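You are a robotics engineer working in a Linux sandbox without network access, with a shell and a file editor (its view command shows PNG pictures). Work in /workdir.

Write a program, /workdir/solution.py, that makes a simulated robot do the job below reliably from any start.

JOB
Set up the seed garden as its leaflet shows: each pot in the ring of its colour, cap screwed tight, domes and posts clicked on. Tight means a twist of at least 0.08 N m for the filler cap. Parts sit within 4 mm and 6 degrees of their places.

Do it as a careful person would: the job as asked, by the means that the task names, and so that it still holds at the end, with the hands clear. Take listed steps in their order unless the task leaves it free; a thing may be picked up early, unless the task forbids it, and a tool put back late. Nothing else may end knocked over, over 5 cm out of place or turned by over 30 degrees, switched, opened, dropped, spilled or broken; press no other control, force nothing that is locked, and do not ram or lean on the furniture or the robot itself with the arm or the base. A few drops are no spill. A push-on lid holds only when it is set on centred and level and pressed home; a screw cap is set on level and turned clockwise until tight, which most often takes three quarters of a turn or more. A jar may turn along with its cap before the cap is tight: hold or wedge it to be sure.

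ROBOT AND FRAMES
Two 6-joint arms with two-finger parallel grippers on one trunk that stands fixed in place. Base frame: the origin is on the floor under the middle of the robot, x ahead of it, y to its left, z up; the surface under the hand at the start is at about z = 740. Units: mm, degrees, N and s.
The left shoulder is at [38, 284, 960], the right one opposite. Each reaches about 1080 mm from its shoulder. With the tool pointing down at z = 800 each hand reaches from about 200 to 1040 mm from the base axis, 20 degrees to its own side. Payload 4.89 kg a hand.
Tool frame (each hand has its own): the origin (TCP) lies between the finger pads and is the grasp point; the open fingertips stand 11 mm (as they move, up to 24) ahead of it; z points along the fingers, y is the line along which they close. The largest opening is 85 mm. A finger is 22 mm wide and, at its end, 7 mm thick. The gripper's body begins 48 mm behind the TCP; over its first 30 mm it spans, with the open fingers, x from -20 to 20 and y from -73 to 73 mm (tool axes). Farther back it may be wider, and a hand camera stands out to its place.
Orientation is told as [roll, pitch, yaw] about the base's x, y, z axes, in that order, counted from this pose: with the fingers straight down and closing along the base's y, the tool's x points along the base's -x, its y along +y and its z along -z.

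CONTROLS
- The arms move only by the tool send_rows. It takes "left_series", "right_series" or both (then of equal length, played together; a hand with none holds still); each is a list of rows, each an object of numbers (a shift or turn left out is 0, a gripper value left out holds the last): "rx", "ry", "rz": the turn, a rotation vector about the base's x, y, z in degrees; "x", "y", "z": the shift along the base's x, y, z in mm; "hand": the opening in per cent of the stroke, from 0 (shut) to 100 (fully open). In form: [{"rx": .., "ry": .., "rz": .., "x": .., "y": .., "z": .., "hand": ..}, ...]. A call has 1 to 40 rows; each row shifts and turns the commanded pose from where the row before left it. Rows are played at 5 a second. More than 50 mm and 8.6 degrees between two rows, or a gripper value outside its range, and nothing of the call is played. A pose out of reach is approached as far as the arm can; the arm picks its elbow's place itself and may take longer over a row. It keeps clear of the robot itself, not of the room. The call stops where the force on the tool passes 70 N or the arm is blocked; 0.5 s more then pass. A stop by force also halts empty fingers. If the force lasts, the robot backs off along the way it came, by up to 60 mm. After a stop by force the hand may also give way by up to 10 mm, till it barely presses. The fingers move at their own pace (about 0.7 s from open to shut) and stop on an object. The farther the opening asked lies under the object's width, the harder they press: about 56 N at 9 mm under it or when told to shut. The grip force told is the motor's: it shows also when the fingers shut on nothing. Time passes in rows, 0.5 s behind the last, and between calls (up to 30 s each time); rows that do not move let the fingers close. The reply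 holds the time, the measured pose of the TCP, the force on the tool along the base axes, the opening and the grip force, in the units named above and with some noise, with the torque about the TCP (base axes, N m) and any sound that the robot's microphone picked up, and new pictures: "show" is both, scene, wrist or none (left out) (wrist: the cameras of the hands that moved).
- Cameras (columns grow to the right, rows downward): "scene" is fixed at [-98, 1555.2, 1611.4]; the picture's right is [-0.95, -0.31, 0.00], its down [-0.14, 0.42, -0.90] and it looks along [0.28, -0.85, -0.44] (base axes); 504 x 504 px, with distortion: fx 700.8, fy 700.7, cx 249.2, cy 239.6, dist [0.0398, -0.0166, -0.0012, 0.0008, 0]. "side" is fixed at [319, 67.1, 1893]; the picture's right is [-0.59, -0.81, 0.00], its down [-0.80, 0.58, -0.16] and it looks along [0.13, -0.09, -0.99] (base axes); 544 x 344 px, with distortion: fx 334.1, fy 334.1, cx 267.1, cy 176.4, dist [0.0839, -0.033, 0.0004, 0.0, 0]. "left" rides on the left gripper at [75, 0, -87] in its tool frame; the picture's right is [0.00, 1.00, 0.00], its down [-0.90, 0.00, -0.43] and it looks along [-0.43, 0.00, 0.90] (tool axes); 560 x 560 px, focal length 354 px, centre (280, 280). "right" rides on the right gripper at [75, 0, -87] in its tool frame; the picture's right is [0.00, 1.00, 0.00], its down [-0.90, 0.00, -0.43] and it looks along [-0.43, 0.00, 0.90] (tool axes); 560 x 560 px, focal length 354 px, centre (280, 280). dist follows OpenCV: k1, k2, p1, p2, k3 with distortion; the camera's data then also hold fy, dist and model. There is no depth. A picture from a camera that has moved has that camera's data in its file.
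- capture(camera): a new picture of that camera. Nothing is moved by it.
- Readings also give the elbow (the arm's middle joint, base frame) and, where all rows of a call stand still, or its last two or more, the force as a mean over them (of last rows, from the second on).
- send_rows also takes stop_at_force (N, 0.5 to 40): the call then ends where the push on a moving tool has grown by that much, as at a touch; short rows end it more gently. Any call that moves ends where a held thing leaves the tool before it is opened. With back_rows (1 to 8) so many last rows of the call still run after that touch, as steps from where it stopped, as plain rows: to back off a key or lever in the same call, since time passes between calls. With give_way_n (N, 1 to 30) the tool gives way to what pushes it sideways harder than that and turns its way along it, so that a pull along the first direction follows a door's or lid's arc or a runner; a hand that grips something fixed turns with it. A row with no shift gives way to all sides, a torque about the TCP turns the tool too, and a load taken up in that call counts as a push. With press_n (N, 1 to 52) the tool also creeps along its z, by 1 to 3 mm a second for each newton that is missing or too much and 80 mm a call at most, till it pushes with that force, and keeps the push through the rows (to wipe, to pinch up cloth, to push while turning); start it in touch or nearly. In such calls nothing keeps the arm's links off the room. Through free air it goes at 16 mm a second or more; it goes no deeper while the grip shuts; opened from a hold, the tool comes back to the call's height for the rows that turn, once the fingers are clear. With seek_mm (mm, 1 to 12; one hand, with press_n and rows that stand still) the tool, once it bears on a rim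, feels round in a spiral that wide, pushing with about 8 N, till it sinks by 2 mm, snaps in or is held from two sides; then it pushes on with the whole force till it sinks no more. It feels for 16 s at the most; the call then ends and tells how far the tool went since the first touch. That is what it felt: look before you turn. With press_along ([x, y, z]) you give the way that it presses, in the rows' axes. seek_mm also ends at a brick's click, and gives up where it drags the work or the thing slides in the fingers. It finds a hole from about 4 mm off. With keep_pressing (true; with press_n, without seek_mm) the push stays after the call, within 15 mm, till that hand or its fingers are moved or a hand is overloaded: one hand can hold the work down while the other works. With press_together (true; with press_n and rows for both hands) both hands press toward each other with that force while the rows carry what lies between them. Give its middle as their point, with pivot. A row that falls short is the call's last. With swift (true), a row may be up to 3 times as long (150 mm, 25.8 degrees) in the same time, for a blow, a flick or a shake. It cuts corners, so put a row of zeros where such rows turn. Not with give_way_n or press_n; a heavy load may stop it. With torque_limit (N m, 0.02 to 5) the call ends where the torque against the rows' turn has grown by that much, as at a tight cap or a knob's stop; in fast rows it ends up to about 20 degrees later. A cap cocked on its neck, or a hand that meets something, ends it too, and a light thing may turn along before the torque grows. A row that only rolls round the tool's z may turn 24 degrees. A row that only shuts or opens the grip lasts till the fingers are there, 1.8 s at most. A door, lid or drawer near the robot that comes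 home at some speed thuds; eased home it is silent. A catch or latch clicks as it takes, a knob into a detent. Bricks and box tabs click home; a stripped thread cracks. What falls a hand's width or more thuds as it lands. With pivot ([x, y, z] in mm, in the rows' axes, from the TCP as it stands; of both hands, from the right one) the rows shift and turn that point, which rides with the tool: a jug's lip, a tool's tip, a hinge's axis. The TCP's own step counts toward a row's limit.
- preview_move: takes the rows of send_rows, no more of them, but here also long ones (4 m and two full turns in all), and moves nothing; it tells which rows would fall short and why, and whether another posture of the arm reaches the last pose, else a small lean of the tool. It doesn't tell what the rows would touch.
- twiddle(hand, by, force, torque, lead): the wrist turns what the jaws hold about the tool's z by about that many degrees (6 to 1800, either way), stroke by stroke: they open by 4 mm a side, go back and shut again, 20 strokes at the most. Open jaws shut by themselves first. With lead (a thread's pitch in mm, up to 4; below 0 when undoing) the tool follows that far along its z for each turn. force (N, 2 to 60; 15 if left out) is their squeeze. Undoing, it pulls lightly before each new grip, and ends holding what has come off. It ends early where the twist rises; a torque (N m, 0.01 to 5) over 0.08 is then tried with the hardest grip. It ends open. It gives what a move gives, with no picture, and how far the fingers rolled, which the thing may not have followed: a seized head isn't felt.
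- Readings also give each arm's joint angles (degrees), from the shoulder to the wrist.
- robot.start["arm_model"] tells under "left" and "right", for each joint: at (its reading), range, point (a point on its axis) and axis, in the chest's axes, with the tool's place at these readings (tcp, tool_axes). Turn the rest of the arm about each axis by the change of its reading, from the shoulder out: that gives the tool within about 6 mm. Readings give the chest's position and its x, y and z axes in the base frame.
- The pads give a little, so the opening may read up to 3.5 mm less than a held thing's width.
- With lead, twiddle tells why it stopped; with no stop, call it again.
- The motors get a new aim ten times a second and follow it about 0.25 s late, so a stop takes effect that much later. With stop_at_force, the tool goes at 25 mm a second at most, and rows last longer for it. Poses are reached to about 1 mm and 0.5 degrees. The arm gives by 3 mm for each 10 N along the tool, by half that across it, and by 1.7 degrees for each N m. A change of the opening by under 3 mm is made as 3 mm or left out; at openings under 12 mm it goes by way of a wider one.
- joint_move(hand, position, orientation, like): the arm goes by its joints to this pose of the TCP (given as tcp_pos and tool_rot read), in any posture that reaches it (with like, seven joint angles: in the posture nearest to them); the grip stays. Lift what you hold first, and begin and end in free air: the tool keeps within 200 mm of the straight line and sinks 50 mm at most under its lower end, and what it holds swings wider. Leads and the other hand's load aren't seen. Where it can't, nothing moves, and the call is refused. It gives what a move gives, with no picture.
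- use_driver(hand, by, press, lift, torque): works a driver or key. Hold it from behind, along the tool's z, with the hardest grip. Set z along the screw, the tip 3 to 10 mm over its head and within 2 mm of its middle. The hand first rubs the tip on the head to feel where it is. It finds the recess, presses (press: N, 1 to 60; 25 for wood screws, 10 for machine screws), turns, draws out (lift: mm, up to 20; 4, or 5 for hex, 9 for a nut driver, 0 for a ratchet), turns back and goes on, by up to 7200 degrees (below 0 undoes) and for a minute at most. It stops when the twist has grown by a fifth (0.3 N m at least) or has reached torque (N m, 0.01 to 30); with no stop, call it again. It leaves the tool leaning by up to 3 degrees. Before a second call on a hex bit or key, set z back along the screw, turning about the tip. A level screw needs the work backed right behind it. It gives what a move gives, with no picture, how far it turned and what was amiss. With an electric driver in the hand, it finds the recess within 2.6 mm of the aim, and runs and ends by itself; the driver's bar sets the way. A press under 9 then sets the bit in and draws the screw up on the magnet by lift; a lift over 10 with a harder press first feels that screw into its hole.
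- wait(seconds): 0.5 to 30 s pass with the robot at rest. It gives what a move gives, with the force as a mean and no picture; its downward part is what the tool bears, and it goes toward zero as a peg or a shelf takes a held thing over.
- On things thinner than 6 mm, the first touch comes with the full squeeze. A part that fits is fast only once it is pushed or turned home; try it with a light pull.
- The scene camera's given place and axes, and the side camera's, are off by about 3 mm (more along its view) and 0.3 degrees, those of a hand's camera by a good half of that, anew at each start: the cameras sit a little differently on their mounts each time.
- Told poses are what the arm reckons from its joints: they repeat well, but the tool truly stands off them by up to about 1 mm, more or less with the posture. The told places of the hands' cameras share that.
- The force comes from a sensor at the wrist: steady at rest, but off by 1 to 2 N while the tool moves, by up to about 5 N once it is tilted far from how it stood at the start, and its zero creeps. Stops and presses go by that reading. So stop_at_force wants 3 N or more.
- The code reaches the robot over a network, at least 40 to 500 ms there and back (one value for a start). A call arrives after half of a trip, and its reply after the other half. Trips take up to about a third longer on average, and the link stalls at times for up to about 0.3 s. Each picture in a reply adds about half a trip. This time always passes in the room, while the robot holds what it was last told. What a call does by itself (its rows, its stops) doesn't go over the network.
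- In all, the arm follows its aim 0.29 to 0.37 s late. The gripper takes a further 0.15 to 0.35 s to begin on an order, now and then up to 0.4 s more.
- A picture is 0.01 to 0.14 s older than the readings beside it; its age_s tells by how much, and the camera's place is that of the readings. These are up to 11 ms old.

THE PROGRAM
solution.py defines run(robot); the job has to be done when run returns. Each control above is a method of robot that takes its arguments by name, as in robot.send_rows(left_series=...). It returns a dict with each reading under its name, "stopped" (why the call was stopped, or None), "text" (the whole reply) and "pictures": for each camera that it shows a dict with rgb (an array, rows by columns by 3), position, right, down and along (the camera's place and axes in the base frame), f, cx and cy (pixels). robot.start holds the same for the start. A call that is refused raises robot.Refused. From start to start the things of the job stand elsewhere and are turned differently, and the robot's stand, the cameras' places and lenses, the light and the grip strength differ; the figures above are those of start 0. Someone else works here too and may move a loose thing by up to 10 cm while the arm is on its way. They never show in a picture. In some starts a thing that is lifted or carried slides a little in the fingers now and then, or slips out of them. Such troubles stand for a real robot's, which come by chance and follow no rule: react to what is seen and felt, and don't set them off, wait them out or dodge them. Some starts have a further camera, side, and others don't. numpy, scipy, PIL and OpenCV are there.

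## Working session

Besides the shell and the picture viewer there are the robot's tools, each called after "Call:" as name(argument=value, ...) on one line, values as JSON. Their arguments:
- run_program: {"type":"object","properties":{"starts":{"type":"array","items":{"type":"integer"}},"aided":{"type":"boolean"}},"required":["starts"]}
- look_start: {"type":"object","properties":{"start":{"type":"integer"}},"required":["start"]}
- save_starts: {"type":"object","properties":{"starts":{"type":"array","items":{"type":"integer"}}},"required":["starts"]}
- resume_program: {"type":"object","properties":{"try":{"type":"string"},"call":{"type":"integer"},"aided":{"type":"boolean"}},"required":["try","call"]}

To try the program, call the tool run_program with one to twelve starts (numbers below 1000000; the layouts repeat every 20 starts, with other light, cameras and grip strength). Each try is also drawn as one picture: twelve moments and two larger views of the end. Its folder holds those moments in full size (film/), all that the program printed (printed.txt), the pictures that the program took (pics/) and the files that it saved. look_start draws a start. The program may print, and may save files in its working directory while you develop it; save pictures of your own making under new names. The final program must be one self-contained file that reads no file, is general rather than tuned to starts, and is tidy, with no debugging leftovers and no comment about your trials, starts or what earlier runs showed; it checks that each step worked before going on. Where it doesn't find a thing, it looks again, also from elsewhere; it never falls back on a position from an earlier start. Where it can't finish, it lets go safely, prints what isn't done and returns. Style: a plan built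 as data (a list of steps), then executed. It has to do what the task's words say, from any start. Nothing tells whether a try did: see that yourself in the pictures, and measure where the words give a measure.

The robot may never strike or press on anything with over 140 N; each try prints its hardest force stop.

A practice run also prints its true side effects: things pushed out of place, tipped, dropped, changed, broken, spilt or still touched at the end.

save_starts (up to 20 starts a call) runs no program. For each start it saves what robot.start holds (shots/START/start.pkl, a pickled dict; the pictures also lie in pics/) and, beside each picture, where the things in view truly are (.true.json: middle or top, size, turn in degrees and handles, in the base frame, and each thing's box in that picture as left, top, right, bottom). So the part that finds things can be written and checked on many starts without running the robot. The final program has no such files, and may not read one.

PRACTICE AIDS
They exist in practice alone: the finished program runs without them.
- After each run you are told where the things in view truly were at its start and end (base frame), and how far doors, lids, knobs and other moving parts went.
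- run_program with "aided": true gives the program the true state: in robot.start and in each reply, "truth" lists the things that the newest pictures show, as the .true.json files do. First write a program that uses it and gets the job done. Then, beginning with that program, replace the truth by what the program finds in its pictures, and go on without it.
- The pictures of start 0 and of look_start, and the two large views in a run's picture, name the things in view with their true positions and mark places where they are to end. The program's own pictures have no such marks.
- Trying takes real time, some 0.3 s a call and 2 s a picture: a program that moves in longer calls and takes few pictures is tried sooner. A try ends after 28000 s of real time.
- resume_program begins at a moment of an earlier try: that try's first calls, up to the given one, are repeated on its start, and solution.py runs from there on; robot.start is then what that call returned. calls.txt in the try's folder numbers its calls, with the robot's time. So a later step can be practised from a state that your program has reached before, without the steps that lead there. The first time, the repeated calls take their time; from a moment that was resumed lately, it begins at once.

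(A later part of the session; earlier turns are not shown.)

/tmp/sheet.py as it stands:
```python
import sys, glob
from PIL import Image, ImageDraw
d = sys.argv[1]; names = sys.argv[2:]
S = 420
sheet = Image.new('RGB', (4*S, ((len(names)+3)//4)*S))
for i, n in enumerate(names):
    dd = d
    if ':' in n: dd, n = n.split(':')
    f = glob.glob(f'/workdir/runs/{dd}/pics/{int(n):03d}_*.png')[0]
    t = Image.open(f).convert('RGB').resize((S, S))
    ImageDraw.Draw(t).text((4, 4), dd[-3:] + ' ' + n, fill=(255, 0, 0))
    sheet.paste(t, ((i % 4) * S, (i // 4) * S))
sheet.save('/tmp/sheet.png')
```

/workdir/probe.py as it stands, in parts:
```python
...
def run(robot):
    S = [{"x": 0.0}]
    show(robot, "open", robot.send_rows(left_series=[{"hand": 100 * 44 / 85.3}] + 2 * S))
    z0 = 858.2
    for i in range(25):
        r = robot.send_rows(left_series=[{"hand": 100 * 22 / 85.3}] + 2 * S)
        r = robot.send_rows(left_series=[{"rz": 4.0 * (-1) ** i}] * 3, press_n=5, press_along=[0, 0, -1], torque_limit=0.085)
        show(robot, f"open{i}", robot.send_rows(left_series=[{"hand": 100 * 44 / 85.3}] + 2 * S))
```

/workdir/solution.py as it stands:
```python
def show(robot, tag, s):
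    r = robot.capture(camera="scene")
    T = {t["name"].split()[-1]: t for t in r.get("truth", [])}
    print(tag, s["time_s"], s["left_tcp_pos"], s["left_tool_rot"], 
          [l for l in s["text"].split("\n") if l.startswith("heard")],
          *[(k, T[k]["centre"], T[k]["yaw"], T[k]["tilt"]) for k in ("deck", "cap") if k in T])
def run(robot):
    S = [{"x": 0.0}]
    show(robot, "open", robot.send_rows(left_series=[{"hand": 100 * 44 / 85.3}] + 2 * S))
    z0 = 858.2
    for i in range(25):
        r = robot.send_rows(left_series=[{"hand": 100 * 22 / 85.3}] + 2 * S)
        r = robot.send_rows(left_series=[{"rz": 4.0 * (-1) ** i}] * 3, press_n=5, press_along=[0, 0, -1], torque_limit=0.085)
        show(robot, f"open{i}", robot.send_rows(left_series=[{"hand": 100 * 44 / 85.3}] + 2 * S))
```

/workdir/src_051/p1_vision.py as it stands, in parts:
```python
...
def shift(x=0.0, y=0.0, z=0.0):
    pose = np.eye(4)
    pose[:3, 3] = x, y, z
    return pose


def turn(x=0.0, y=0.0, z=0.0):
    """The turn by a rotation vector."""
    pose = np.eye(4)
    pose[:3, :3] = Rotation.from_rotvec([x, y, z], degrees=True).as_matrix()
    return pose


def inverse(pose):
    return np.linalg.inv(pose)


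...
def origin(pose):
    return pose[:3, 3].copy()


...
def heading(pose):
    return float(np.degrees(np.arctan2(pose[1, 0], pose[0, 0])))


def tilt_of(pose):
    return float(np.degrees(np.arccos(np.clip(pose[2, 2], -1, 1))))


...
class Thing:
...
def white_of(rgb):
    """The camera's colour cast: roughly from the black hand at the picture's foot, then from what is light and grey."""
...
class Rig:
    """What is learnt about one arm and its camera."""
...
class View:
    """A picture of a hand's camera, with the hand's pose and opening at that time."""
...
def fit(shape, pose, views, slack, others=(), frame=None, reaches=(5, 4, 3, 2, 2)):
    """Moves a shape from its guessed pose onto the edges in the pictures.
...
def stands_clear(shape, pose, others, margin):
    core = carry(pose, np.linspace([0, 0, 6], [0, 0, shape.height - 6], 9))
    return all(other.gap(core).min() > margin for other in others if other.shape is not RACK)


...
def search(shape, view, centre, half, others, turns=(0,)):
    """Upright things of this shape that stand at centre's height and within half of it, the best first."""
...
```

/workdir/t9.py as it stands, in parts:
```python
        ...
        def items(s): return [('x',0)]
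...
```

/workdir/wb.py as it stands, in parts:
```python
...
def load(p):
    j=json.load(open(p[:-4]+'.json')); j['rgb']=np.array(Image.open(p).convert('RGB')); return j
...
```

Call:
resume_program(try="052_start714", call=105, aided=true)

```text
start 714: the program ran to its end; ended at 367 s after 102 calls; force stops 0; side effects: none; picture: runs/058_start714/film.png
truly, at the start (base frame, mm): garden tank middle [533.0, 29.0, 787.0], turned -89.0 degrees; level float middle [585.0, 257.0, 790.0], turned -89.0 degrees; grow deck middle [469.0, 373.0, 765.0], turned 1.0 degrees; green net pot middle [513.0, -207.0, 780.0], turned -89.0 degrees; seed sponge middle [362.0, -278.0, 783.0], turned -89.0 degrees; purple net pot middle [361.0, -208.0, 780.0], turned -89.0 degrees; seed sponge middle [438.0, -277.0, 783.0], turned -89.0 degrees; yellow net pot middle [589.0, -206.0, 780.0], turned -89.0 degrees; seed sponge middle [514.0, -277.0, 783.0], turned -89.0 degrees; orange net pot middle [437.0, -207.0, 780.0], turned -89.0 degrees; seed sponge middle [590.0, -276.0, 783.0], turned -89.0 degrees; lamp bar middle [383.0, 27.0, 757.0], turned -89.0 degrees; filler cap middle [365.0, 255.0, 758.0], turned -89.0 degrees; sprouting dome middle [363.0, -348.0, 765.0], turned -89.0 degrees; sprouting dome middle [439.0, -347.0, 765.0], turned -89.0 degrees; sprouting dome middle [515.0, -347.0, 765.0], turned -89.0 degrees
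truly, at the end (base frame, mm): garden tank middle [539.0, 33.0, 787.0], turned -98.0 degrees; level float middle [585.0, 93.0, 813.0], turned -55.0 degrees; grow deck middle [547.0, 32.0, 833.0], turned -98.0 degrees; green net pot middle [513.0, -207.0, 780.0], turned -89.0 degrees; seed sponge middle [362.0, -278.0, 783.0], turned -89.0 degrees; purple net pot middle [361.0, -208.0, 780.0], turned -89.0 degrees; seed sponge middle [438.0, -277.0, 783.0], turned -89.0 degrees; yellow net pot middle [589.0, -206.0, 780.0], turned -89.0 degrees; seed sponge middle [514.0, -277.0, 783.0], turned -89.0 degrees; orange net pot middle [437.0, -207.0, 780.0], turned -89.0 degrees; seed sponge middle [590.0, -276.0, 783.0], turned -89.0 degrees; lamp bar middle [383.0, 27.0, 757.0], turned -89.0 degrees; filler cap middle [572.0, -38.0, 842.0], turned -143.0 degrees; sprouting dome middle [363.0, -348.0, 765.0], turned -89.0 degrees; sprouting dome middle [439.0, -347.0, 765.0], turned -89.0 degrees; sprouting dome middle [515.0, -347.0, 765.0], turned -89.0 degrees
58.2 [569.8, -37.2, 859.6] [0.3, 0.3, -80.1] [] ('deck', [546.0, 34.0, 840.0], -100.0, 3) ('cap', [568.0, -37.0, 848.0], -161.0, 3)
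open8 264.6 [570.3, -37.1, 859.7] [0.1, 0.2, -68.2] [] ('deck', [546.0, 34.0, 840.0], -100.0, 3) ('cap', [568.0, -37.0, 849.0], -149.0, 3)
open9 271.0 [570.4, -37.1, 859.6] [0.2, 0.3, -80.0] [] ('deck', [546.0, 34.0, 840.0], -100.0, 3) ('cap', [568.0, -37.0, 849.0], -160.0, 3)
open10 277.5 [570.7, -36.8, 859.6] [0.3, 0.1, -68.4] [] ('deck', [546.0, 34.0, 840.0], -100.0, 3) ('cap', [568.0, -37.0, 849.0], -148.0, 3)
open11 284.0 [570.6, -36.9, 859.8] [0.3, 0.3, -80.1] [] ('deck', [546.0, 34.0, 840.0], -100.0, 3) ('cap', [568.0, -37.0, 849.0], -159.0, 3)
open12 290.1 [571.1, -36.8, 859.9] [0.1, 0.2, -68.3] [] ('deck', [546.0, 34.0, 840.0], -100.0, 3) ('cap', [568.0, -37.0, 849.0], -147.0, 3)
open13 296.4 [571.0, -36.9, 859.8] [0.1, 0.4, -80.1] [] ('deck', [546.0, 34.0, 840.0], -100.0, 3) ('cap', [568.0, -37.0, 849.0], -158.0, 3)
open14 302.9 [571.1, -36.9, 860.1] [0.2, 0.2, -68.1] [] ('deck', [546.0, 32.0, 837.0], -99.0, 3) ('cap', [568.0, -39.0, 847.0], -145.0, 3)
open15 309.2 [571.7, -36.7, 854.8] [-0.1, 0.5, -80.0] [] ('deck', [551.0, 32.0, 833.0], -96.0, 0) ('cap', [577.0, -37.0, 841.0], -154.0, 0)
open16 315.8 [571.6, -36.7, 855.2] [0.1, 0.4, -68.3] [] ('deck', [547.0, 32.0, 833.0], -98.0, 0) ('cap', [572.0, -38.0, 842.0], -143.0, 0)
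open17 322.2 [571.8, -36.6, 855.2] [0.1, 0.4, -79.9] [] ('deck', [547.0, 32.0, 833.0], -98.0, 0) ('cap', [572.0, -38.0, 841.0], -155.0, 0)
open18 328.6 [571.6, -36.7, 855.3] [0.1, 0.4, -68.4] [] ('deck', [547.0, 32.0, 833.0], -98.0, 0) ('cap', [572.0, -38.0, 842.0], -143.0, 0)
open19 334.9 [571.8, -36.6, 855.3] [0.1, 0.4, -80.0] [] ('deck', [547.0, 32.0, 833.0], -98.0, 0) ('cap', [572.0, -38.0, 841.0], -155.0, 0)
open20 341.4 [571.6, -36.7, 855.4] [0.1, 0.3, -68.3] [] ('deck', [547.0, 32.0, 833.0], -98.0, 0) ('cap', [572.0, -38.0, 842.0], -143.0, 0)
open21 347.9 [572.2, -36.7, 855.7] [0.2, 0.3, -80.3] [] ('deck', [547.0, 32.0, 833.0], -98.0, 0) ('cap', [572.0, -38.0, 841.0], -155.0, 0)
open22 354.1 [572.0, -36.8, 855.9] [0.2, 0.3, -68.3] [] ('deck', [547.0, 32.0, 833.0], -98.0, 0) ('cap', [572.0, -38.0, 842.0], -143.0, 0)
open23 360.1 [572.2, -36.7, 855.9] [0.2, 0.3, -80.3] [] ('deck', [547.0, 32.0, 833.0], -98.0, 0) ('cap', [572.0, -38.0, 841.0], -155.0, 0)
open24 366.4 [571.9, -36.7, 856.1] [0.2, 0.3, -68.2] [] ('deck', [547.0, 32.0, 833.0], -98.0, 0) ('cap', [572.0, -38.0, 842.0], -143.0, 0)
```

```bash
cd /workdir && head -4 runs/058_start714/printed.txt; python3 /tmp/sheet.py 052_start711 114 125 138 151 186 187 190 215 052_start856:139 052_start856:144 052_start856:217 052_start856:221; sed -n 80,175p runs/052_start711/calls.txt | grep -v preview | tr '\n' ';' | sed 's/send_rows/S/g; s/ s / /g'; echo; echo;  sed -n 80,190p runs/052_start856/calls.txt | grep -v preview | tr '\n' ';' | sed 's/send_rows/S/g; s/ s / /g'
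```

```text
open 206.1 [568.2, -37.6, 858.3] [0.2, 0.4, -80.3] [] ('deck', [547.0, 34.0, 840.0], -100.0, 2) ('cap', [568.0, -38.0, 848.0], -164.0, 2)
open0 212.8 [568.2, -37.4, 859.0] [0.4, 0.2, -68.2] [] ('deck', [546.0, 34.0, 840.0], -100.0, 3) ('cap', [567.0, -38.0, 848.0], -152.0, 3)
open1 219.1 [568.5, -37.5, 859.0] [0.2, 0.4, -80.2] [] ('deck', [546.0, 34.0, 840.0], -100.0, 3) ('cap', [567.0, -38.0, 848.0], -164.0, 3)
open2 226.1 [568.7, -37.5, 859.4] [0.2, 0.2, -68.3] [] ('deck', [546.0, 33.0, 840.0], -100.0, 3) ('cap', [567.0, -38.0, 848.0], -152.0, 3)
81 146.0 S;82 146.1 capture;83 147.7 S;84 154.4 S;85 154.5 capture;86 157.4 S;87 159.4 S;90 165.8 S;91 165.8 capture;93 167.9 S;94 169.2 S;95 169.3 capture;97 171.0 S;98 173.3 S;99 174.4 wait;100 175.5 wait;101 176.6 wait;102 179.1 S;103 181.3 S;104 182.8 S;105 182.9 capture;106 188.8 S;107 190.7 S;108 192.6 S;109 193.8 wait;110 194.8 wait;111 196.0 wait;112 205.1 S;113 207.3 S;114 208.8 S;115 210.2 S;116 210.3 capture;117 215.9 S;118 217.9 S;119 219.6 S;120 220.7 wait;121 221.8 wait;122 222.9 wait;123 231.7 S;124 233.6 S;125 235.2 S;126 236.5 S;127 236.6 capture;128 242.0 S;129 243.4 S;130 245.3 S;131 247.3 S;132 248.4 wait;133 249.5 wait;134 250.6 wait;135 255.6 S;136 256.7 S;137 257.8 wait;138 258.9 wait;139 260.0 wait;140 261.2 S;141 262.3 wait;142 263.4 wait;143 264.5 wait;144 265.6 S;145 266.7 wait;146 267.8 wait;147 268.9 wait;148 270.1 S;149 271.2 wait;150 272.3 wait;151 273.4 wait;152 274.5 S;153 275.6 wait;154 276.8 wait;155 277.9 wait;156 280.0 S;157 281.7 S;158 283.3 S;159 283.4 capture;160 283.9 capture;162 286.8 S;163 286.9 capture;164 288.8 capture;166 290.3 S;167 290.4 capture;168 292.2 capture;170 294.3 S;171 294.4 capture;173 297.6 S;174 297.7 capture;175 299.2 S;

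80 139.3 S;81 139.4 capture;83 143.5 S;84 143.7 capture;85 145.4 S;86 149.8 S;87 150.0 capture;88 153.4 S;89 155.2 S;92 161.6 S;93 161.7 capture;95 166.2 S;96 166.4 capture;98 168.2 S;99 173.3 S;100 175.1 S;101 176.7 S;102 176.8 capture;104 179.7 S;105 179.9 capture;107 185.5 S;108 185.6 capture;109 187.3 S;110 194.1 S;111 194.2 capture;112 197.3 S;113 199.5 S;116 205.6 S;117 205.8 capture;119 208.1 S;120 209.6 S;121 209.7 capture;123 211.5 S;124 213.8 S;125 215.0 wait;126 216.1 wait;127 217.3 wait;128 221.2 S;129 222.5 S;130 223.6 wait;131 224.8 wait;132 225.9 wait;133 227.1 S;134 228.3 wait;135 229.4 wait;136 230.6 wait;137 231.8 S;138 233.0 wait;139 234.1 wait;140 235.3 wait;141 236.5 S;142 237.6 wait;143 238.8 wait;144 239.9 wait;145 241.2 S;146 242.3 wait;147 243.5 wait;148 244.6 wait;149 245.8 S;150 247.0 wait;151 248.1 wait;152 249.3 wait;153 250.5 S;154 251.7 wait;155 252.8 wait;156 253.9 wait;157 255.2 S;158 256.3 wait;159 257.5 wait;160 258.6 wait;161 259.8 S;162 261.0 wait;163 262.1 wait;164 263.3 wait;165 264.5 S;166 265.7 wait;167 266.8 wait;168 268.0 wait;169 269.2 S;170 270.3 wait;171 271.5 wait;172 272.6 wait;173 273.9 S;174 275.0 wait;175 276.2 wait;176 277.3 wait;177 278.5 S;178 279.7 wait;179 280.8 wait;180 282.0 wait;181 283.2 S;182 284.4 wait;183 285.5 wait;184 286.7 wait;185 288.9 S;186 291.1 S;187 292.7 S;188 292.9 capture;189 293.4 capture;
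```

View /tmp/sheet.png

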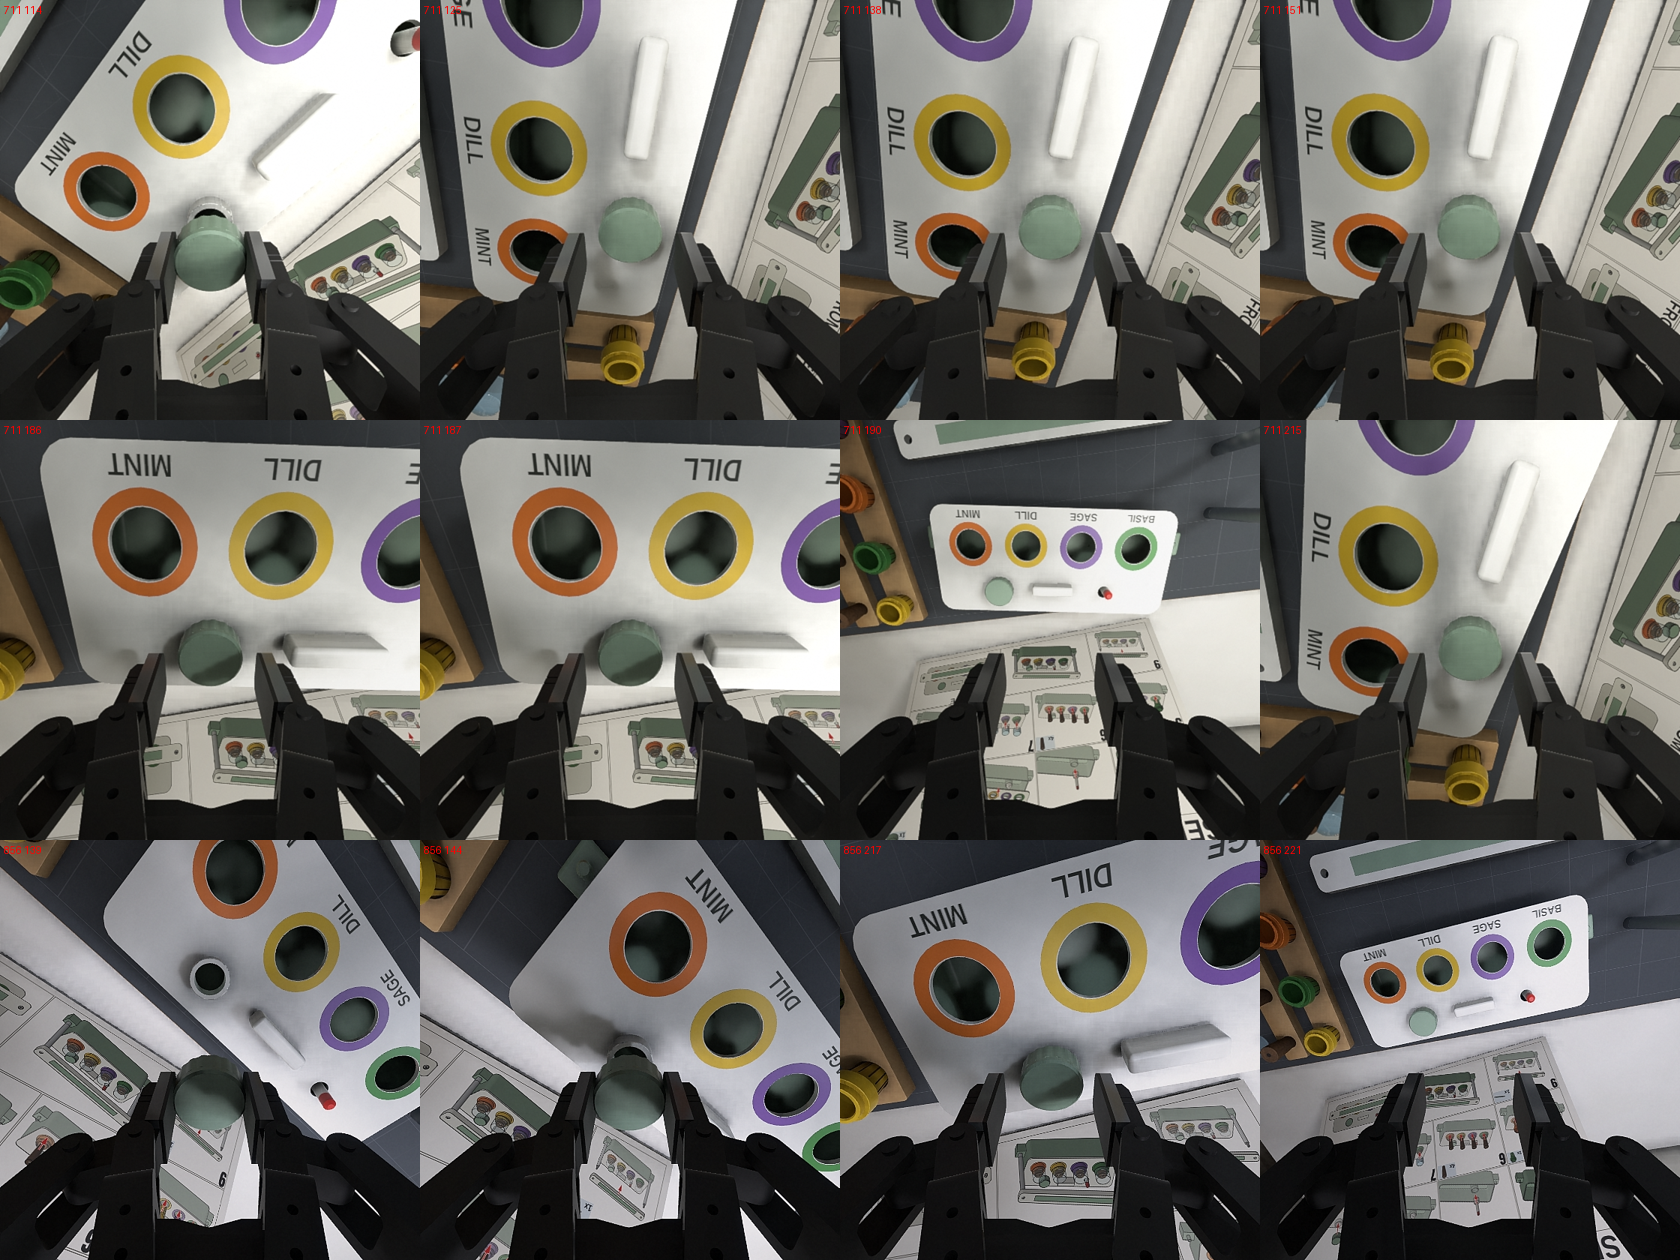

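```bash
cd /workdir && python3 /tmp/sheet.py 052_start719 94 98 101 164 167 174 179 190 203 216 250 253 2>&1 | tail -1; ls runs/052_start719/pics | grep png | awk -F_ '$1>70 && $1<170' | tr '\n' ' '; sed -n 70,225p runs/052_start719/calls.txt | grep -v preview | tr '\n' ';' | sed 's/send_rows/S/g; s/ s / /g'
```

```text
IndexError: list index out of range
073_left.png 077_left.png 085_left.png 088_left.png 098_left.png 101_left.png 164_left.png 167_left.png 70 153.9 capture;72 156.4 S;73 158.1 S;74 159.8 S;75 165.4 S;76 167.4 S;77 169.3 S;78 169.7 capture;80 173.3 S;81 173.8 capture;139 206.8 S;140 207.2 capture;141 209.1 S;142 216.2 S;143 216.6 capture;144 220.0 S;145 222.1 S;148 229.0 S;149 229.4 capture;151 232.9 S;152 234.6 S;153 235.0 capture;155 237.5 S;156 240.0 S;157 241.4 wait;158 242.8 wait;159 244.2 wait;160 251.4 S;161 253.9 S;162 255.8 S;163 256.2 capture;164 262.6 S;165 264.9 S;166 267.0 S;167 268.4 wait;168 269.9 wait;169 271.4 wait;170 280.5 S;171 283.0 S;172 284.8 S;173 286.4 S;174 286.9 capture;175 292.8 S;176 295.0 S;177 297.3 S;178 298.7 wait;179 300.2 wait;180 301.6 wait;181 310.7 S;182 313.1 S;183 315.0 S;184 316.6 S;185 317.1 capture;186 323.3 S;187 325.6 S;188 327.6 S;189 329.1 wait;190 330.5 wait;191 332.0 wait;192 337.7 S;193 339.2 S;194 340.6 wait;195 342.0 wait;196 343.4 wait;197 344.9 S;198 346.5 wait;199 347.9 wait;200 349.4 wait;201 350.8 S;202 352.3 wait;203 353.8 wait;204 355.2 wait;205 356.6 S;206 358.1 wait;207 359.6 wait;208 361.0 wait;209 362.5 S;210 363.9 wait;211 365.4 wait;212 366.8 wait;213 369.3 S;214 371.3 S;215 373.1 S;216 373.5 capture;218 377.3 S;219 377.8 capture;220 380.2 capture;222 382.6 S;223 383.0 capture;224 385.2 capture;
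```

```bash
cd /workdir && cat > probe.py <<'EOF'
import numpy as np, time
S = [{"x": 0.0}]
def truth(r):
    T = {t["name"].split()[-1]: t for t in r.get("truth", [])}
    return {k: np.r_[T[k]["centre"], T[k]["yaw"], T[k]["tilt"]] for k in ("deck", "cap", "tank") if k in T}
def run(robot):
    log = open("jolt.txt", "w"); t0 = time.time()
    robot.wait(seconds=3); robot.capture(camera="scene")
    def send(rows, **k): return robot.send_rows(left_series=rows, **k)
    def hand(w): return send([{"hand": 100 * w / 85.3}] + 2 * S)
    def goto(r, xyz, yaw):
        for _ in range(2):
            d = np.array(xyz) - r["left_tcp_pos"]; a = np.array(r["left_tool_rot"]); n = int(abs(yaw - a[2]) / 8) + 2
            r = send([dict(x=d[0] / n, y=d[1] / n, z=d[2] / n, rz=(yaw - a[2]) / n)] * n + 2 * S)
            if abs(r["left_tool_rot"][0]) + abs(r["left_tool_rot"][1]) > 0.8:
                a = r["left_tool_rot"]; r = send([dict(rx=-a[0], ry=-a[1])] + 2 * S)
        return r
    def stroke(r, way, press, squeeze):
        c = truth(r)["cap"]
        r = goto(r, [c[0] + 0.3, c[1] + 0.3, 858.0], -80 * way)
        a = truth(r); r = hand(34 - squeeze); z0 = r["left_tcp_pos"][2]; g = r["left_grasp_force"]
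        if press: r = send([{"rz": 4.0 * way}] * 40, press_n=press, press_along=[0, 0, -1], torque_limit=0.085)
        else: r = send([{"rz": 4.0 * way, "z": way * 1.35 / 40}] * 40, torque_limit=0.085)
        b = truth(r); dz = r["left_tcp_pos"][2] - z0; stop = r["stopped"]; yaw = r["left_tool_rot"][2]
        r = hand(44); c = truth(r)
        mid, end = abs(b["deck"] - a["deck"]).max(), abs(c["deck"] - b["deck"]).max()
        bad = bool(stop) or mid > 2 or end > 2 or abs(dz - way * 1.35) > 2
        print(f"{'JOLT' if bad else 'ok  '} p{press} q{squeeze} way{way} g{g} dz{dz:.1f} yaw{yaw:.0f} mid{mid} end{end} deck{c['deck']} cap{c['cap']} {time.time()-t0:.0f}s", file=log, flush=True)
        return r, bad, (yaw + 80 * way)
    r = hand(44); total = 36
    counts = {}
    for i in range(240):
        press, squeeze = [(10, 12), (3, 12), (10, 3), (0, 12)][i // 2 % 4]
        way = -1 if total < 280 else 1
        r, bad, turned = stroke(r, way, press, squeeze); total -= turned
        counts.setdefault((press, squeeze), []).append(bad)
        if truth(r)["deck"][2] > 836 and sum(sum(v) for v in counts.values()) > 25: break
    print({k: (int(sum(v)), len(v)) for k, v in counts.items()})
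EOF
cp probe.py solution.py
```

```text
(no output)
```

Call:
resume_program(try="052_start714", call=105, aided=true)

```text
start 714: the program crashed; ended at 572 s after 120 calls; force stops 0; side effects: sowing deck is still touched; picture: runs/059_start714/film.png
truly, at the start (base frame, mm): garden tank middle [533.0, 29.0, 787.0], turned -89.0 degrees; level float middle [585.0, 257.0, 790.0], turned -89.0 degrees; grow deck middle [469.0, 373.0, 765.0], turned 1.0 degrees; green net pot middle [513.0, -207.0, 780.0], turned -89.0 degrees; seed sponge middle [362.0, -278.0, 783.0], turned -89.0 degrees; purple net pot middle [361.0, -208.0, 780.0], turned -89.0 degrees; seed sponge middle [438.0, -277.0, 783.0], turned -89.0 degrees; yellow net pot middle [589.0, -206.0, 780.0], turned -89.0 degrees; seed sponge middle [514.0, -277.0, 783.0], turned -89.0 degrees; orange net pot middle [437.0, -207.0, 780.0], turned -89.0 degrees; seed sponge middle [590.0, -276.0, 783.0], turned -89.0 degrees; lamp bar middle [383.0, 27.0, 757.0], turned -89.0 degrees; filler cap middle [365.0, 255.0, 758.0], turned -89.0 degrees; sprouting dome middle [363.0, -348.0, 765.0], turned -89.0 degrees; sprouting dome middle [439.0, -347.0, 765.0], turned -89.0 degrees; sprouting dome middle [515.0, -347.0, 765.0], turned -89.0 degrees
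truly, at the end (base frame, mm): garden tank middle [528.0, 30.0, 787.0], turned -93.0 degrees; level float middle [564.0, 96.0, 812.0], turned -53.0 degrees; grow deck middle [529.0, 35.0, 837.0], turned -93.0 degrees; green net pot middle [513.0, -207.0, 780.0], turned -89.0 degrees; seed sponge middle [362.0, -278.0, 783.0], turned -89.0 degrees; purple net pot middle [361.0, -208.0, 780.0], turned -89.0 degrees; seed sponge middle [438.0, -277.0, 783.0], turned -89.0 degrees; yellow net pot middle [589.0, -206.0, 780.0], turned -89.0 degrees; seed sponge middle [514.0, -277.0, 783.0], turned -89.0 degrees; orange net pot middle [437.0, -207.0, 780.0], turned -89.0 degrees; seed sponge middle [590.0, -276.0, 783.0], turned -89.0 degrees; lamp bar middle [383.0, 27.0, 757.0], turned -89.0 degrees; filler cap middle [560.0, -33.0, 841.0], turned -28.0 degrees; sprouting dome middle [363.0, -348.0, 765.0], turned -89.0 degrees; sprouting dome middle [439.0, -347.0, 765.0], turned -89.0 degrees; sprouting dome middle [515.0, -347.0, 765.0], turned -89.0 degrees
Traceback (most recent call last):
  File "solution.py", line 35, in run
    r, bad, turned = stroke(r, way, press, squeeze); total -= turned
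                     ~~~~~~^^^^^^^^^^^^^^^^^^^^^^^^
  File "solution.py", line 20, in stroke
    r = goto(r, [c[0] + 0.3, c[1] + 0.3, 858.0], -80 * way)
  File "solution.py", line 16, in goto
    a = r["left_tool_rot"]; r = send([dict(rx=-a[0], ry=-a[1])] + 2 * S)
                                ~~~~^^^^^^^^^^^^^^^^^^^^^^^^^^^^^^^^^^^^
  File "solution.py", line 9, in send
    def send(rows, **k): return robot.send_rows(left_series=rows, **k)
                                ~~~~~~~~~~~~~~~^^^^^^^^^^^^^^^^^^^^^^^
Refused: row 1 steps farther than a row can; nothing moved
```

```bash
cd /workdir && cat runs/059_start714/jolt.txt | tr -s ' ' | cut -c1-150
```

```text
ok p10 q12 way-1 g56.1 dz-1.5 yaw-80 mid0.0 end0.0 deck[533. 28. 833. -89. 0.] cap[567. -38. 840. 30. 0.] 76s
ok p10 q12 way-1 g57.8 dz-1.2 yaw-80 mid1.0 end0.0 deck[533. 28. 833. -90. 0.] cap[ 567. -38. 839. -130. 0.] 128s
ok p3 q12 way1 g57.4 dz1.2 yaw80 mid1.0 end0.0 deck[532. 29. 833. -89. 0.] cap[567. -37. 840. 30. 0.] 178s
ok p3 q12 way-1 g57.2 dz-1.3 yaw-80 mid0.0 end0.0 deck[532. 29. 833. -89. 0.] cap[ 567. -36. 839. -130. 0.] 234s
JOLT p10 q3 way1 g16.6 dz-2.6 yaw80 mid1.0 end0.0 deck[533. 29. 833. -89. 0.] cap[568. -36. 840. 24. 0.] 276s
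JOLT p10 q3 way-1 g16.6 dz-4.2 yaw-80 mid0.0 end0.0 deck[533. 29. 833. -89. 0.] cap[ 568. -36. 839. -137. 0.] 318s
ok p0 q12 way1 g57.4 dz0.4 yaw80 mid2.0 end0.0 deck[531. 28. 833. -87. 0.] cap[567. -36. 840. 22. 0.] 364s
JOLT p0 q12 way-1 g57.7 dz0.1 yaw-80 mid9.0 end2.0 deck[538. 35. 840. -96. 2.] cap[ 565. -34. 845. -150. 2.] 412s
JOLT p10 q12 way1 g52.5 dz1.3 yaw80 mid2.0 end3.0 deck[538. 35. 840. -96. 3.] cap[564. -34. 847. 10. 3.] 464s
JOLT p10 q12 way-1 g52.4 dz0.0 yaw77 mid3.0 end3.0 deck[533. 36. 839. -95. 3.] cap[560. -32. 845. 7. 3.] 488s
JOLT p3 q12 way-1 g52.4 dz-0.6 yaw66 mid3.0 end6.0 deck[536. 34. 840. -94. 2.] cap[565. -34. 847. -7. 2.] 505s
JOLT p3 q12 way-1 g57.5 dz-0.2 yaw74 mid2.0 end3.0 deck[531. 35. 839. -93. 3.] cap[561. -33. 845. -13. 3.] 526s
JOLT p10 q3 way-1 g19.6 dz-4.1 yaw72 mid3.0 end2.0 deck[526. 35. 837. -93. 1.] cap[557. -33. 842. -22. 1.] 540s
JOLT p10 q3 way-1 g15.8 dz-4.2 yaw-80 mid1.0 end0.0 deck[526. 34. 837. -93. 1.] cap[557. -34. 840. 173. 1.] 576s
ok p0 q12 way1 g54.7 dz1.6 yaw80 mid0.0 end0.0 deck[526. 34. 837. -93. 1.] cap[557. -34. 841. -27. 1.] 618s
ok p0 q12 way-1 g57.9 dz-0.5 yaw-80 mid1.0 end1.0 deck[526. 34. 837. -93. 1.] cap[557. -34. 840. 172. 1.] 656s
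ok p10 q12 way1 g52.1 dz1.3 yaw80 mid1.0 end0.0 deck[527. 34. 837. -92. 1.] cap[558. -34. 841. -28. 1.] 708s
ok p10 q12 way-1 g57.5 dz-1.3 yaw-80 mid1.0 end0.0 deck[528. 33. 837. -93. 1.] cap[559. -34. 840. 172. 1.] 760s
ok p3 q12 way1 g57.5 dz1.4 yaw80 mid2.0 end0.0 deck[528. 35. 837. -92. 1.] cap[560. -33. 841. -27. 1.] 821s
ok p3 q12 way-1 g58.1 dz-0.2 yaw-80 mid1.0 end1.0 deck[529. 36. 837. -93. 1.] cap[560. -32. 840. 172. 1.] 861s
ok p10 q3 way1 g16.6 dz-0.3 yaw81 mid1.0 end0.0 deck[529. 35. 837. -93. 1.] cap[560. -33. 841. -28. 1.] 913s
```

```bash
cd /workdir && cp final_051.py solution.py && sed -n '/^def search/,/^def sharpen/p' src/p1_vision.py; sed -n '/^def fit(/,/^def fit_rig/p' src/p1_vision.py; grep -n "LEVEL_SLACK =" src/p1_vision.py; sed -n '/^def stands_clear/,/^def search/p' src/p1_vision.py; cat wb3.py | head -40; sed -n '/^class Rig/,/^class Thing\|^def /p' src/p1_vision.py | head -70; sed -n '/def look(self)/,/def viewpoint/p' src/p2_arm.py; cat runs/052_start714/pics/136_left.json
```

```text
def search(shape, view, centre, half, others, turns=(0,)):
    """Upright things of this shape that stand at centre's height and within half of it, the best first."""
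    step, tile = (2.5, 20) if shape.round else (9, 72)
    shifts, seeds, found = square(tile, step), [], []
    colours = [cue for cue in [shape.tint] + [edge.cue for edge in shape.edges] if cue in COLOURS]
    for place in centre + square(2 * tile * np.ceil((half - tile) / (2 * tile)), 2 * tile):
        around = view.project(place + square(tile + shape.radius, step) + [0, 0, 0.9 * shape.height])
        showing = read(view.free, around) * (read(view.map(colours[0], 2), around) if colours else 1)
        for angle in turns if showing.max() > 0.3 else ():
            pose = shift(*place) @ turn(z=angle)
            scores = rough_scores(shape, pose, shifts, view, step)
            seeds.append((scores.max(), shift(*shifts[scores.argmax()]) @ pose))
    for pose in distinct(shape, seeds, others, 8):
        if len(turns) > 1:
            pose = sharpen(shape, [pose @ turn(z=angle) for angle in range(-4, 5)], square(step, 3), [view])
        found.append(fit(shape, pose, [view], LEVEL_SLACK, others, reaches=(4, 3, 2, 2)))
    return sorted(found, key=lambda thing: -thing.score)


def sharpen(shape, poses, shifts, views):
def fit(shape, pose, views, slack, others=(), frame=None, reaches=(5, 4, 3, 2, 2)):
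    """Moves a shape from its guessed pose onto the edges in the pictures.

    slack: how far it may shift and turn along and about the axes of frame (by default the base's
    axes at the shape's origin)."""
    frame = shift(*origin(pose)) if frame is None else frame
    guess, change = pose, np.zeros(6)
    for reach in reaches:
        evidence = []
        for view in views:
            points, normals, offsets, quality = match(shape, pose, view, others, reach)
            local = carry(inverse(view.pose), points)
            push = np.c_[normals, -np.sum(normals * local[:, :2], axis=1) / local[:, 2]] * view.focal / local[:, 2:]
            push = push @ view.pose[:3, :3].T @ frame[:3, :3]
            twist = np.radians(np.cross(carry(inverse(frame), points), push))
            evidence.append((np.c_[push, twist] * slack, offsets, quality))
        change += robust_step(*map(np.concatenate, zip(*evidence)), change, reach)
        pose = frame @ shift(*(change * slack)[:3]) @ turn(*(change * slack)[3:]) @ inverse(frame) @ guess
    return Thing(shape, pose, rate(shape, pose, views, others))


def fit_rig(shape, pose, views, others):
605:LEVEL_SLACK = (8, 8, 0.7, 0, 0, 4)
def stands_clear(shape, pose, others, margin):
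    core = carry(pose, np.linspace([0, 0, 6], [0, 0, shape.height - 6], 9))
    return all(other.gap(core).min() > margin for other in others if other.shape is not RACK)


def distinct(shape, seeds, others, most):
    """The best poses among (score, pose) pairs that differ from each other and lie in no other thing."""
    chosen = []
    for _, pose in sorted(seeds, key=lambda seed: -seed[0]):
        differs = (length(origin(pose) - origin(other)) > 12 or length(turn_between(pose, other)) > 20
                   for other in chosen)
        if len(chosen) < most and stands_clear(shape, pose, others, 0) and all(differs):
            chosen.append(pose)
    return chosen


def search(shape, view, centre, half, others, turns=(0,)):
from wb import *
def lg(c): c=np.array(c,float); return np.round(100*np.log([c[0]/c[1],c[2]/c[1]]),1)
def white_new(rgb):
    hand = rgb[-36:].reshape(-1, 3)
    hand = hand[hand.sum(axis=1) <= np.median(hand.sum(axis=1))].mean(axis=0)
    cast = (hand / hand.mean()) ** 0.7
    pixels = rgb[::4, ::4].reshape(-1, 3).astype(float)
    pixels = pixels[(pixels.max(axis=1) < 245) & (pixels.max(axis=1) > 90)]
    casts = pixels / pixels.mean(axis=1, keepdims=True)
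    for tolerance in (0.06, 0.04, 0.03):
        cast = np.median(np.vstack([cast, casts[np.linalg.norm(casts - cast, axis=1) < tolerance]]), axis=0)
    return cast
if __name__=='__main__':
  for d in sorted(glob.glob('runs/033_*')+glob.glob('runs/040_*')):
    for side in ('left','right'):
        P=sorted(glob.glob(f'{d}/pics/*_{side}.png'))[:26]
        I=[np.array(Image.open(p).convert('RGB')) for p in P]
        O=np.array([lg(S.white_of(i)) for i in I[:2]]); W=np.array([lg(white_new(i)) for i in I])
        print(d[-3:],side[0],'old',O[1],'new',W[1],'med',np.median(W,0).round(1),'min',W.min(0),'max',W.max(0))
class Rig:
    """What is learnt about one arm and its camera."""
    mount: np.ndarray                                             # the camera in the tool frame
    skew: np.ndarray = field(default_factory=lambda: np.eye(4))   # the hand's lean that its readings don't tell
    lift: float = 0.0                                             # makes its heights agree with the other arm's
    white: np.ndarray = None                                      # the camera's colour cast

    def tool(self, reading):
        return moved_to(self.skew @ reading, origin(reading) + [0, 0, self.lift])


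class View:
    """A picture of a hand's camera, with the hand's pose and opening at that time."""

    def __init__(self, picture, rig, reading, opening):
        self.rig, self.reading, self.opening = rig, reading, opening
        self.focal, self.middle = picture["f"], np.array([picture["cx"], picture["cy"]]) - 0.5
        balanced = np.minimum(picture["rgb"] * (rig.white.max() / rig.white / 255), 1)
        self.rgb = cv2.GaussianBlur(balanced.astype(np.float32), (0, 0), 0.7)
        self.maps = {}

    @property
    def pose(self):
        return self.rig.tool(self.reading) @ self.rig.mount

    def project(self, points):
        local = carry(inverse(self.pose), points)
        return self.focal * local[..., :2] / np.maximum(local[..., 2:], 1.0) + self.middle

    def project_edges(self, points, tangents, outs):
        """The pixels of edge points, and the edges' outward normals in the picture."""
        pixels = self.project(points)
        normals = unit(self.project(points + 0.05 * tangents) - pixels)[..., ::-1] * [1, -1]
        outward = np.sum(normals * (self.project(points + 0.05 * outs) - pixels), axis=-1, keepdims=True)
        return pixels, np.where(outward < 0, -normals, normals)

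    @cached_property
    def free(self):
        """One where the picture shows the room, zero on its border and round the gripper."""
        mask = np.zeros(self.rgb.shape[:2], np.uint8)
        mask[2:-2, 2:-2] = 1
        for box in gripper(self.opening):
            if isinstance(box, Box):
                corners = [(x, y, z) for x in box.x for y in box.y for z in box.z]
                hull = cv2.convexHull(self.project(carry(self.rig.tool(self.reading), corners)).astype(np.int32))
                cv2.fillConvexPoly(mask, hull, 0)
        return cv2.erode(mask, np.ones((9, 9), np.uint8)).astype(np.float32)

    def map(self, cue, blur=0.0):
        """How much each pixel is of a colour; for the other cues its brightness, or all its channels."""
        if (cue, blur) not in self.maps:
            if blur:
                image = cv2.GaussianBlur(self.map(cue), (0, 0), blur).reshape(self.map(cue).shape)
            elif cue not in COLOURS:
                image = self.rgb if cue == "any" else self.rgb.mean(axis=2, keepdims=True)
            else:
                hue, saturation, value = cv2.split(cv2.cvtColor(self.rgb, cv2.COLOR_RGB2HSV))
                middle, tolerance, drift, s_low, s_high, v_low, v_high = COLOURS[cue]
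                glare = np.clip((value - 0.82) / 0.15, 0, 1)    # it shifts hues and washes them out
                middle, tolerance, s_low = middle + drift * glare, tolerance + 10 * glare, s_low * (1 - 0.4 * glare)
                margins = [(tolerance - np.abs((hue - middle + 180) % 360 - 180)) / 4,
                           (saturation - s_low) / (0.3 * s_low), (s_high - saturation) / 0.1,
                           (value - v_low) / 0.06, (v_high - value) / 0.1]
                image = np.clip(0.5 + np.min(margins, axis=0), 0, 1).astype(np.float32)
            self.maps[cue, blur] = image
        return self.maps[cue, blur]

    def agreement(self, pixels, normals, cues, reach, blur=0.0):
        """How well the two sides of each edge point bear out its cue, from -1 to 1.

    def look(self):
        picture = self.robot.capture(camera=self.side)["pictures"][self.side]
        if self.rig.white is None:
            self.rig.white = white_of(picture["rgb"])
        return View(picture, self.rig, self.reading, self.opening)

    def viewpoint(self, target, distance, yaw, pitch, aside, lean):
{"position": [524.8, 85.2, 1160.5], "right": [0.9854, 0.1698, -0.0016], "down": [0.154, -0.8897, 0.4299], "along": [0.0716, -0.4239, -0.9029], "f": 353.6, "cx": 280.0, "cy": 280.0, "age_s": 0.038}
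```

```bash
cd /workdir && sed -n '/^TANK = /,/^LEAFLET/p' src/p1_vision.py; cat > /tmp/t714.py <<'EOF'
import sys, json, time; sys.path.insert(0, '/workdir')
import numpy as np, importlib.util
from PIL import Image
spec = importlib.util.spec_from_file_location('S', sys.argv[1] if len(sys.argv) > 1 else '/workdir/final_051.py'); S = importlib.util.module_from_spec(spec); sys.modules['S'] = S; spec.loader.exec_module(S)
def cam(j):
    T = np.eye(4); T[:3, :3] = S.Rotation.from_matrix(np.array([j['right'], j['down'], j['along']]).T).as_matrix(); T[:3, 3] = j['position']; return T
MOUNT = cam(dict(right=[0, 1, 0], down=[-.9, 0, -.43], along=[-.43, 0, .9], position=[75, 0, -87]))
def view(d, n):
    f = f'/workdir/runs/{d}/pics/{n:03d}_left'
    j = json.load(open(f + '.json')); rgb = np.array(Image.open(f + '.png').convert('RGB'))
    rig = S.Rig(MOUNT, white=S.white_of(rgb))
    return S.View({**j, 'rgb': rgb}, rig, cam(j) @ S.inverse(MOUNT), 44)
if __name__ == '__main__':
    tank = S.Thing(S.TANK, S.shift(533, 29, 750) @ S.turn(z=-89))
    for n in (136, 139):
        v = view('052_start714', n)
        for h in (818.2, 822, 825, 828):
            t0 = time.time()
            F = S.search(S.DECK, v, np.array([533, 29, h]), 160, [tank], np.arange(0, 360, 5))
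            out = []
            for f in F[:2]:
                g = S.fit(S.DECK, f.pose, [v], (3, 3, 3, 1.5, 1.5, 2), [tank])
                out.append(f'{f.score:.2f} {S.origin(f.pose).round(1)} h{S.heading(f.pose):.1f} clear {S.stands_clear(S.DECK, f.pose, [tank], 4)} -> {g.score:.2f} {S.origin(g.pose).round(1)} tilt {S.tilt_of(g.pose):.1f}')
            print(n, h, f'{time.time()-t0:.0f}s', ' | '.join(out))
EOF
python3 /tmp/t714.py
```

```text
TANK = Shape("tank", 75, 175, [
    Frame(74.5, 139.6, 59.7, 16, "light"), Frame(74.5, 136.6, 56.7, 14, "dark"),
    Frame(74.5, 139.6, 59.7, 16, "sage"), Frame(2, 140, 60, 16, "sage"),
    Rim(33.3, 17.3, "light", 0, SLEEVE), Rim(33.3, 13.9, "dark", 0, SLEEVE),
    *[Frame(29, 14.5, 14.7, 4, "light", (np.sign(x) * 156.5, y)) for x, y in PEGS],
    *[Frame(29, 14.5, 14.7, 4, "sage", (np.sign(x) * 156.5, y)) for x, y in PEGS]],
    [*[Box((-140, 140), (side * 57, side * 60), (0, 75)) for side in (1, -1)],
     *[Box((side * 137, side * 140), (-60, 60), (0, 75)) for side in (1, -1)],
     Cone(0, 17.3, 22, 17.3, SLEEVE)], round=False)

LUG = Shape("lug", 43, 21, [
    Frame(29.3, 14.7, 14.7, 4, "sage"), Frame(29.3, 14.7, 14.7, 4, "light"),
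    *2 * [Rim(42.3, 3.7, "any"), Rim(29.5, 4, "any", 1)]],
    [Box((-14.7, 14.7), (-14.7, 14.7), (0, 29)), Cone(29, 3.7, 42, 3.7)])

RACK = Shape("rack", 22, 42, [], [Box((-19, 19), (-38, 38), (0, 22))])
LEAFLET = carry(shift(y=162) @ turn(x=-20), Box((-300, 300), (0, 0), (0, 220)).points())   # in the tank's frame
136 818.2 3s 0.59 [549.   31.3 819.9] h-100.2 clear True -> 0.89 [549.5  32.1 825.9] tilt 2.6 | 0.28 [546.9  32.3 818.4] h-96.2 clear True -> 0.90 [549.5  32.1 825.9] tilt 2.5
136 822 3s 0.73 [549.2  31.9 823.1] h-100.3 clear True -> 0.90 [549.5  32.1 826. ] tilt 2.6 | 0.30 [547.1  32.9 821.9] h-96.6 clear True -> 0.90 [549.5  32.1 825.9] tilt 2.6
136 825 3s 0.80 [549.3  32.2 825.3] h-100.4 clear True -> 0.90 [549.5  32.1 826. ] tilt 2.6 | 0.25 [552.7  33.5 825. ] h-94.6 clear True -> 0.90 [549.5  32.1 826. ] tilt 2.6
136 828 3s 0.77 [549.3  32.1 827.1] h-100.3 clear True -> 0.89 [549.5  32.1 826. ] tilt 2.6 | 0.25 [552.6  33.7 827.6] h-94.6 clear True -> 0.90 [549.5  32.1 826. ] tilt 2.6
139 818.2 3s 0.54 [550.4  33.3 820.2] h-100.3 clear True -> 0.90 [550.8  34.4 825.4] tilt 2.9 | 0.22 [487.6  13.  818.5] h17.0 clear True -> 0.24 [487.8  13.8 820.1] tilt 0.9
139 822 3s 0.64 [550.4  34.2 823. ] h-100.5 clear True -> 0.90 [550.8  34.4 825.4] tilt 2.9 | 0.25 [488.5  17.5 822. ] h11.9 clear True -> 0.25 [488.7  17.8 821.8] tilt 1.2
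139 825 3s 0.69 [550.3  34.5 825.2] h-100.4 clear True -> 0.90 [550.8  34.4 825.4] tilt 2.9 | 0.25 [488.3  18.6 824.7] h11.9 clear True -> 0.25 [488.6  18.1 822.7] tilt 1.1
139 828 3s 0.68 [550.3  34.5 827.2] h-100.4 clear True -> 0.90 [550.8  34.4 825.4] tilt 2.9 | 0.22 [561.5  35.1 828. ] h-93.9 clear True -> 0.22 [561.1  35.  829. ] tilt 0.7
```

```bash
cd /workdir && ls runs/052_start718/pics | grep png | awk -F_ '$1>70 && $1<260' | tr '\n' ' ' | sed 's/_left.png//g'; echo; ls runs/052_start718/pics | grep png | tail -32 | tr '\n' ' '| sed 's/_left.png//g'; echo; ls runs/052_start717/pics | grep png | tail -26 | tr '\n' ' '| sed 's/_left.png//g'; echo; sed -n 62,130p runs/052_start718/calls.txt | grep -v preview | tr '\n' ';' | sed 's/send_rows/S/g; s/ s / /g'; echo; tail -95 runs/052_start717/calls.txt | grep -v preview | tr '\n' ';' | sed 's/send_rows/S/g; s/ s / /g'
```

```text
071 075 082 085 092 095 099 103 110 114 125 138 153 166 191 194 195 199 202 205 212 215 222 225 226 229 232 236 250 
789_right.png 792_right.png 798_right.png 802_right.png 819_right.png 822_right.png 829_right.png 833_right.png 852 855 861 865 880 883 889 893 905 909 912 915 918 921 924 927 930 933 936 942 946 949 955 958 
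640 653 656 662 666 679 683 689 692 695 701 704 707 710 716 720 723 729 732 735 738 744 747 750 757 761 
62 119.4 S;63 121.5 S;66 127.5 S;67 127.6 capture;69 132.0 S;70 132.1 capture;72 133.9 S;73 139.2 S;74 141.4 S;75 142.9 S;76 143.0 capture;78 145.8 S;79 145.9 capture;81 151.4 S;82 151.6 capture;83 153.2 S;84 159.9 S;85 160.0 capture;86 163.0 S;87 164.9 S;90 171.3 S;91 171.4 capture;93 173.5 S;94 174.8 S;95 174.9 capture;97 176.6 S;98 178.9 S;99 180.0 wait;100 181.2 wait;101 182.3 wait;102 184.8 S;103 187.0 S;104 188.5 S;105 188.7 capture;106 194.5 S;107 196.4 S;108 198.2 S;109 199.3 wait;110 200.4 wait;111 201.6 wait;112 210.3 S;113 212.5 S;114 214.0 S;115 215.3 S;116 215.5 capture;117 220.9 S;118 222.3 S;119 223.6 S;120 225.5 S;121 227.5 S;122 228.6 wait;123 229.7 wait;124 230.9 wait;125 239.6 S;126 241.8 S;127 243.3 S;128 244.7 S;129 244.8 capture;130 250.6 S;
617 940.4 capture;619 942.1 S;620 943.6 S;621 945.0 S;622 947.8 S;623 950.0 S;624 952.2 S;625 954.2 S;626 956.5 S;627 957.9 S;629 962.4 S;630 962.6 capture;631 964.6 S;632 970.0 S;633 970.1 capture;634 973.7 S;635 975.8 S;638 980.6 S;639 980.7 capture;641 984.8 S;642 984.9 capture;644 988.6 S;645 988.8 capture;647 990.5 S;648 993.7 S;649 995.5 S;650 997.1 S;651 997.3 capture;653 1000.3 S;654 1000.5 capture;656 1004.0 S;657 1004.1 capture;658 1006.1 S;659 1010.5 S;660 1010.6 capture;661 1014.3 S;662 1016.4 S;665 1019.4 S;666 1019.5 capture;668 1023.5 S;669 1023.7 capture;671 1027.3 S;672 1027.5 capture;674 1029.2 S;675 1032.5 S;676 1034.3 S;677 1035.9 S;678 1036.0 capture;680 1039.0 S;681 1039.1 capture;683 1042.6 S;684 1042.7 capture;685 1045.2 S;686 1049.6 S;687 1049.7 capture;688 1053.5 S;689 1055.5 S;692 1058.6 S;693 1058.7 capture;695 1062.8 S;696 1062.9 capture;698 1066.7 S;699 1066.8 capture;701 1068.5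 S;702 1070.0 S;703 1072.7 S;704 1074.5 S;705 1076.1 S;706 1076.2 capture;708 1079.2 S;709 1079.4 capture;710 1084.6 S;711 1086.0 S;
```

```bash
cd /workdir && python3 /tmp/sheet.py 052_start718 166 191 194 199 202 205 212 215 222 225 229 236 905 909 912 915 918 921 924 927 && python3 -c "
from PIL import Image
im=Image.open('/tmp/sheet.png'); im.resize((im.width*3//4, im.height*3//4), Image.LANCZOS).save('/tmp/s718.png')" && python3 /tmp/sheet.py 052_start717 689 692 695 701 704 707 710 729 732 735 757 761 && python3 -c "
from PIL import Image
im=Image.open('/tmp/sheet.png'); im.resize((im.width*3//4, im.height*3//4), Image.LANCZOS).save('/tmp/s717.png')"
```

```text
(no output)
```

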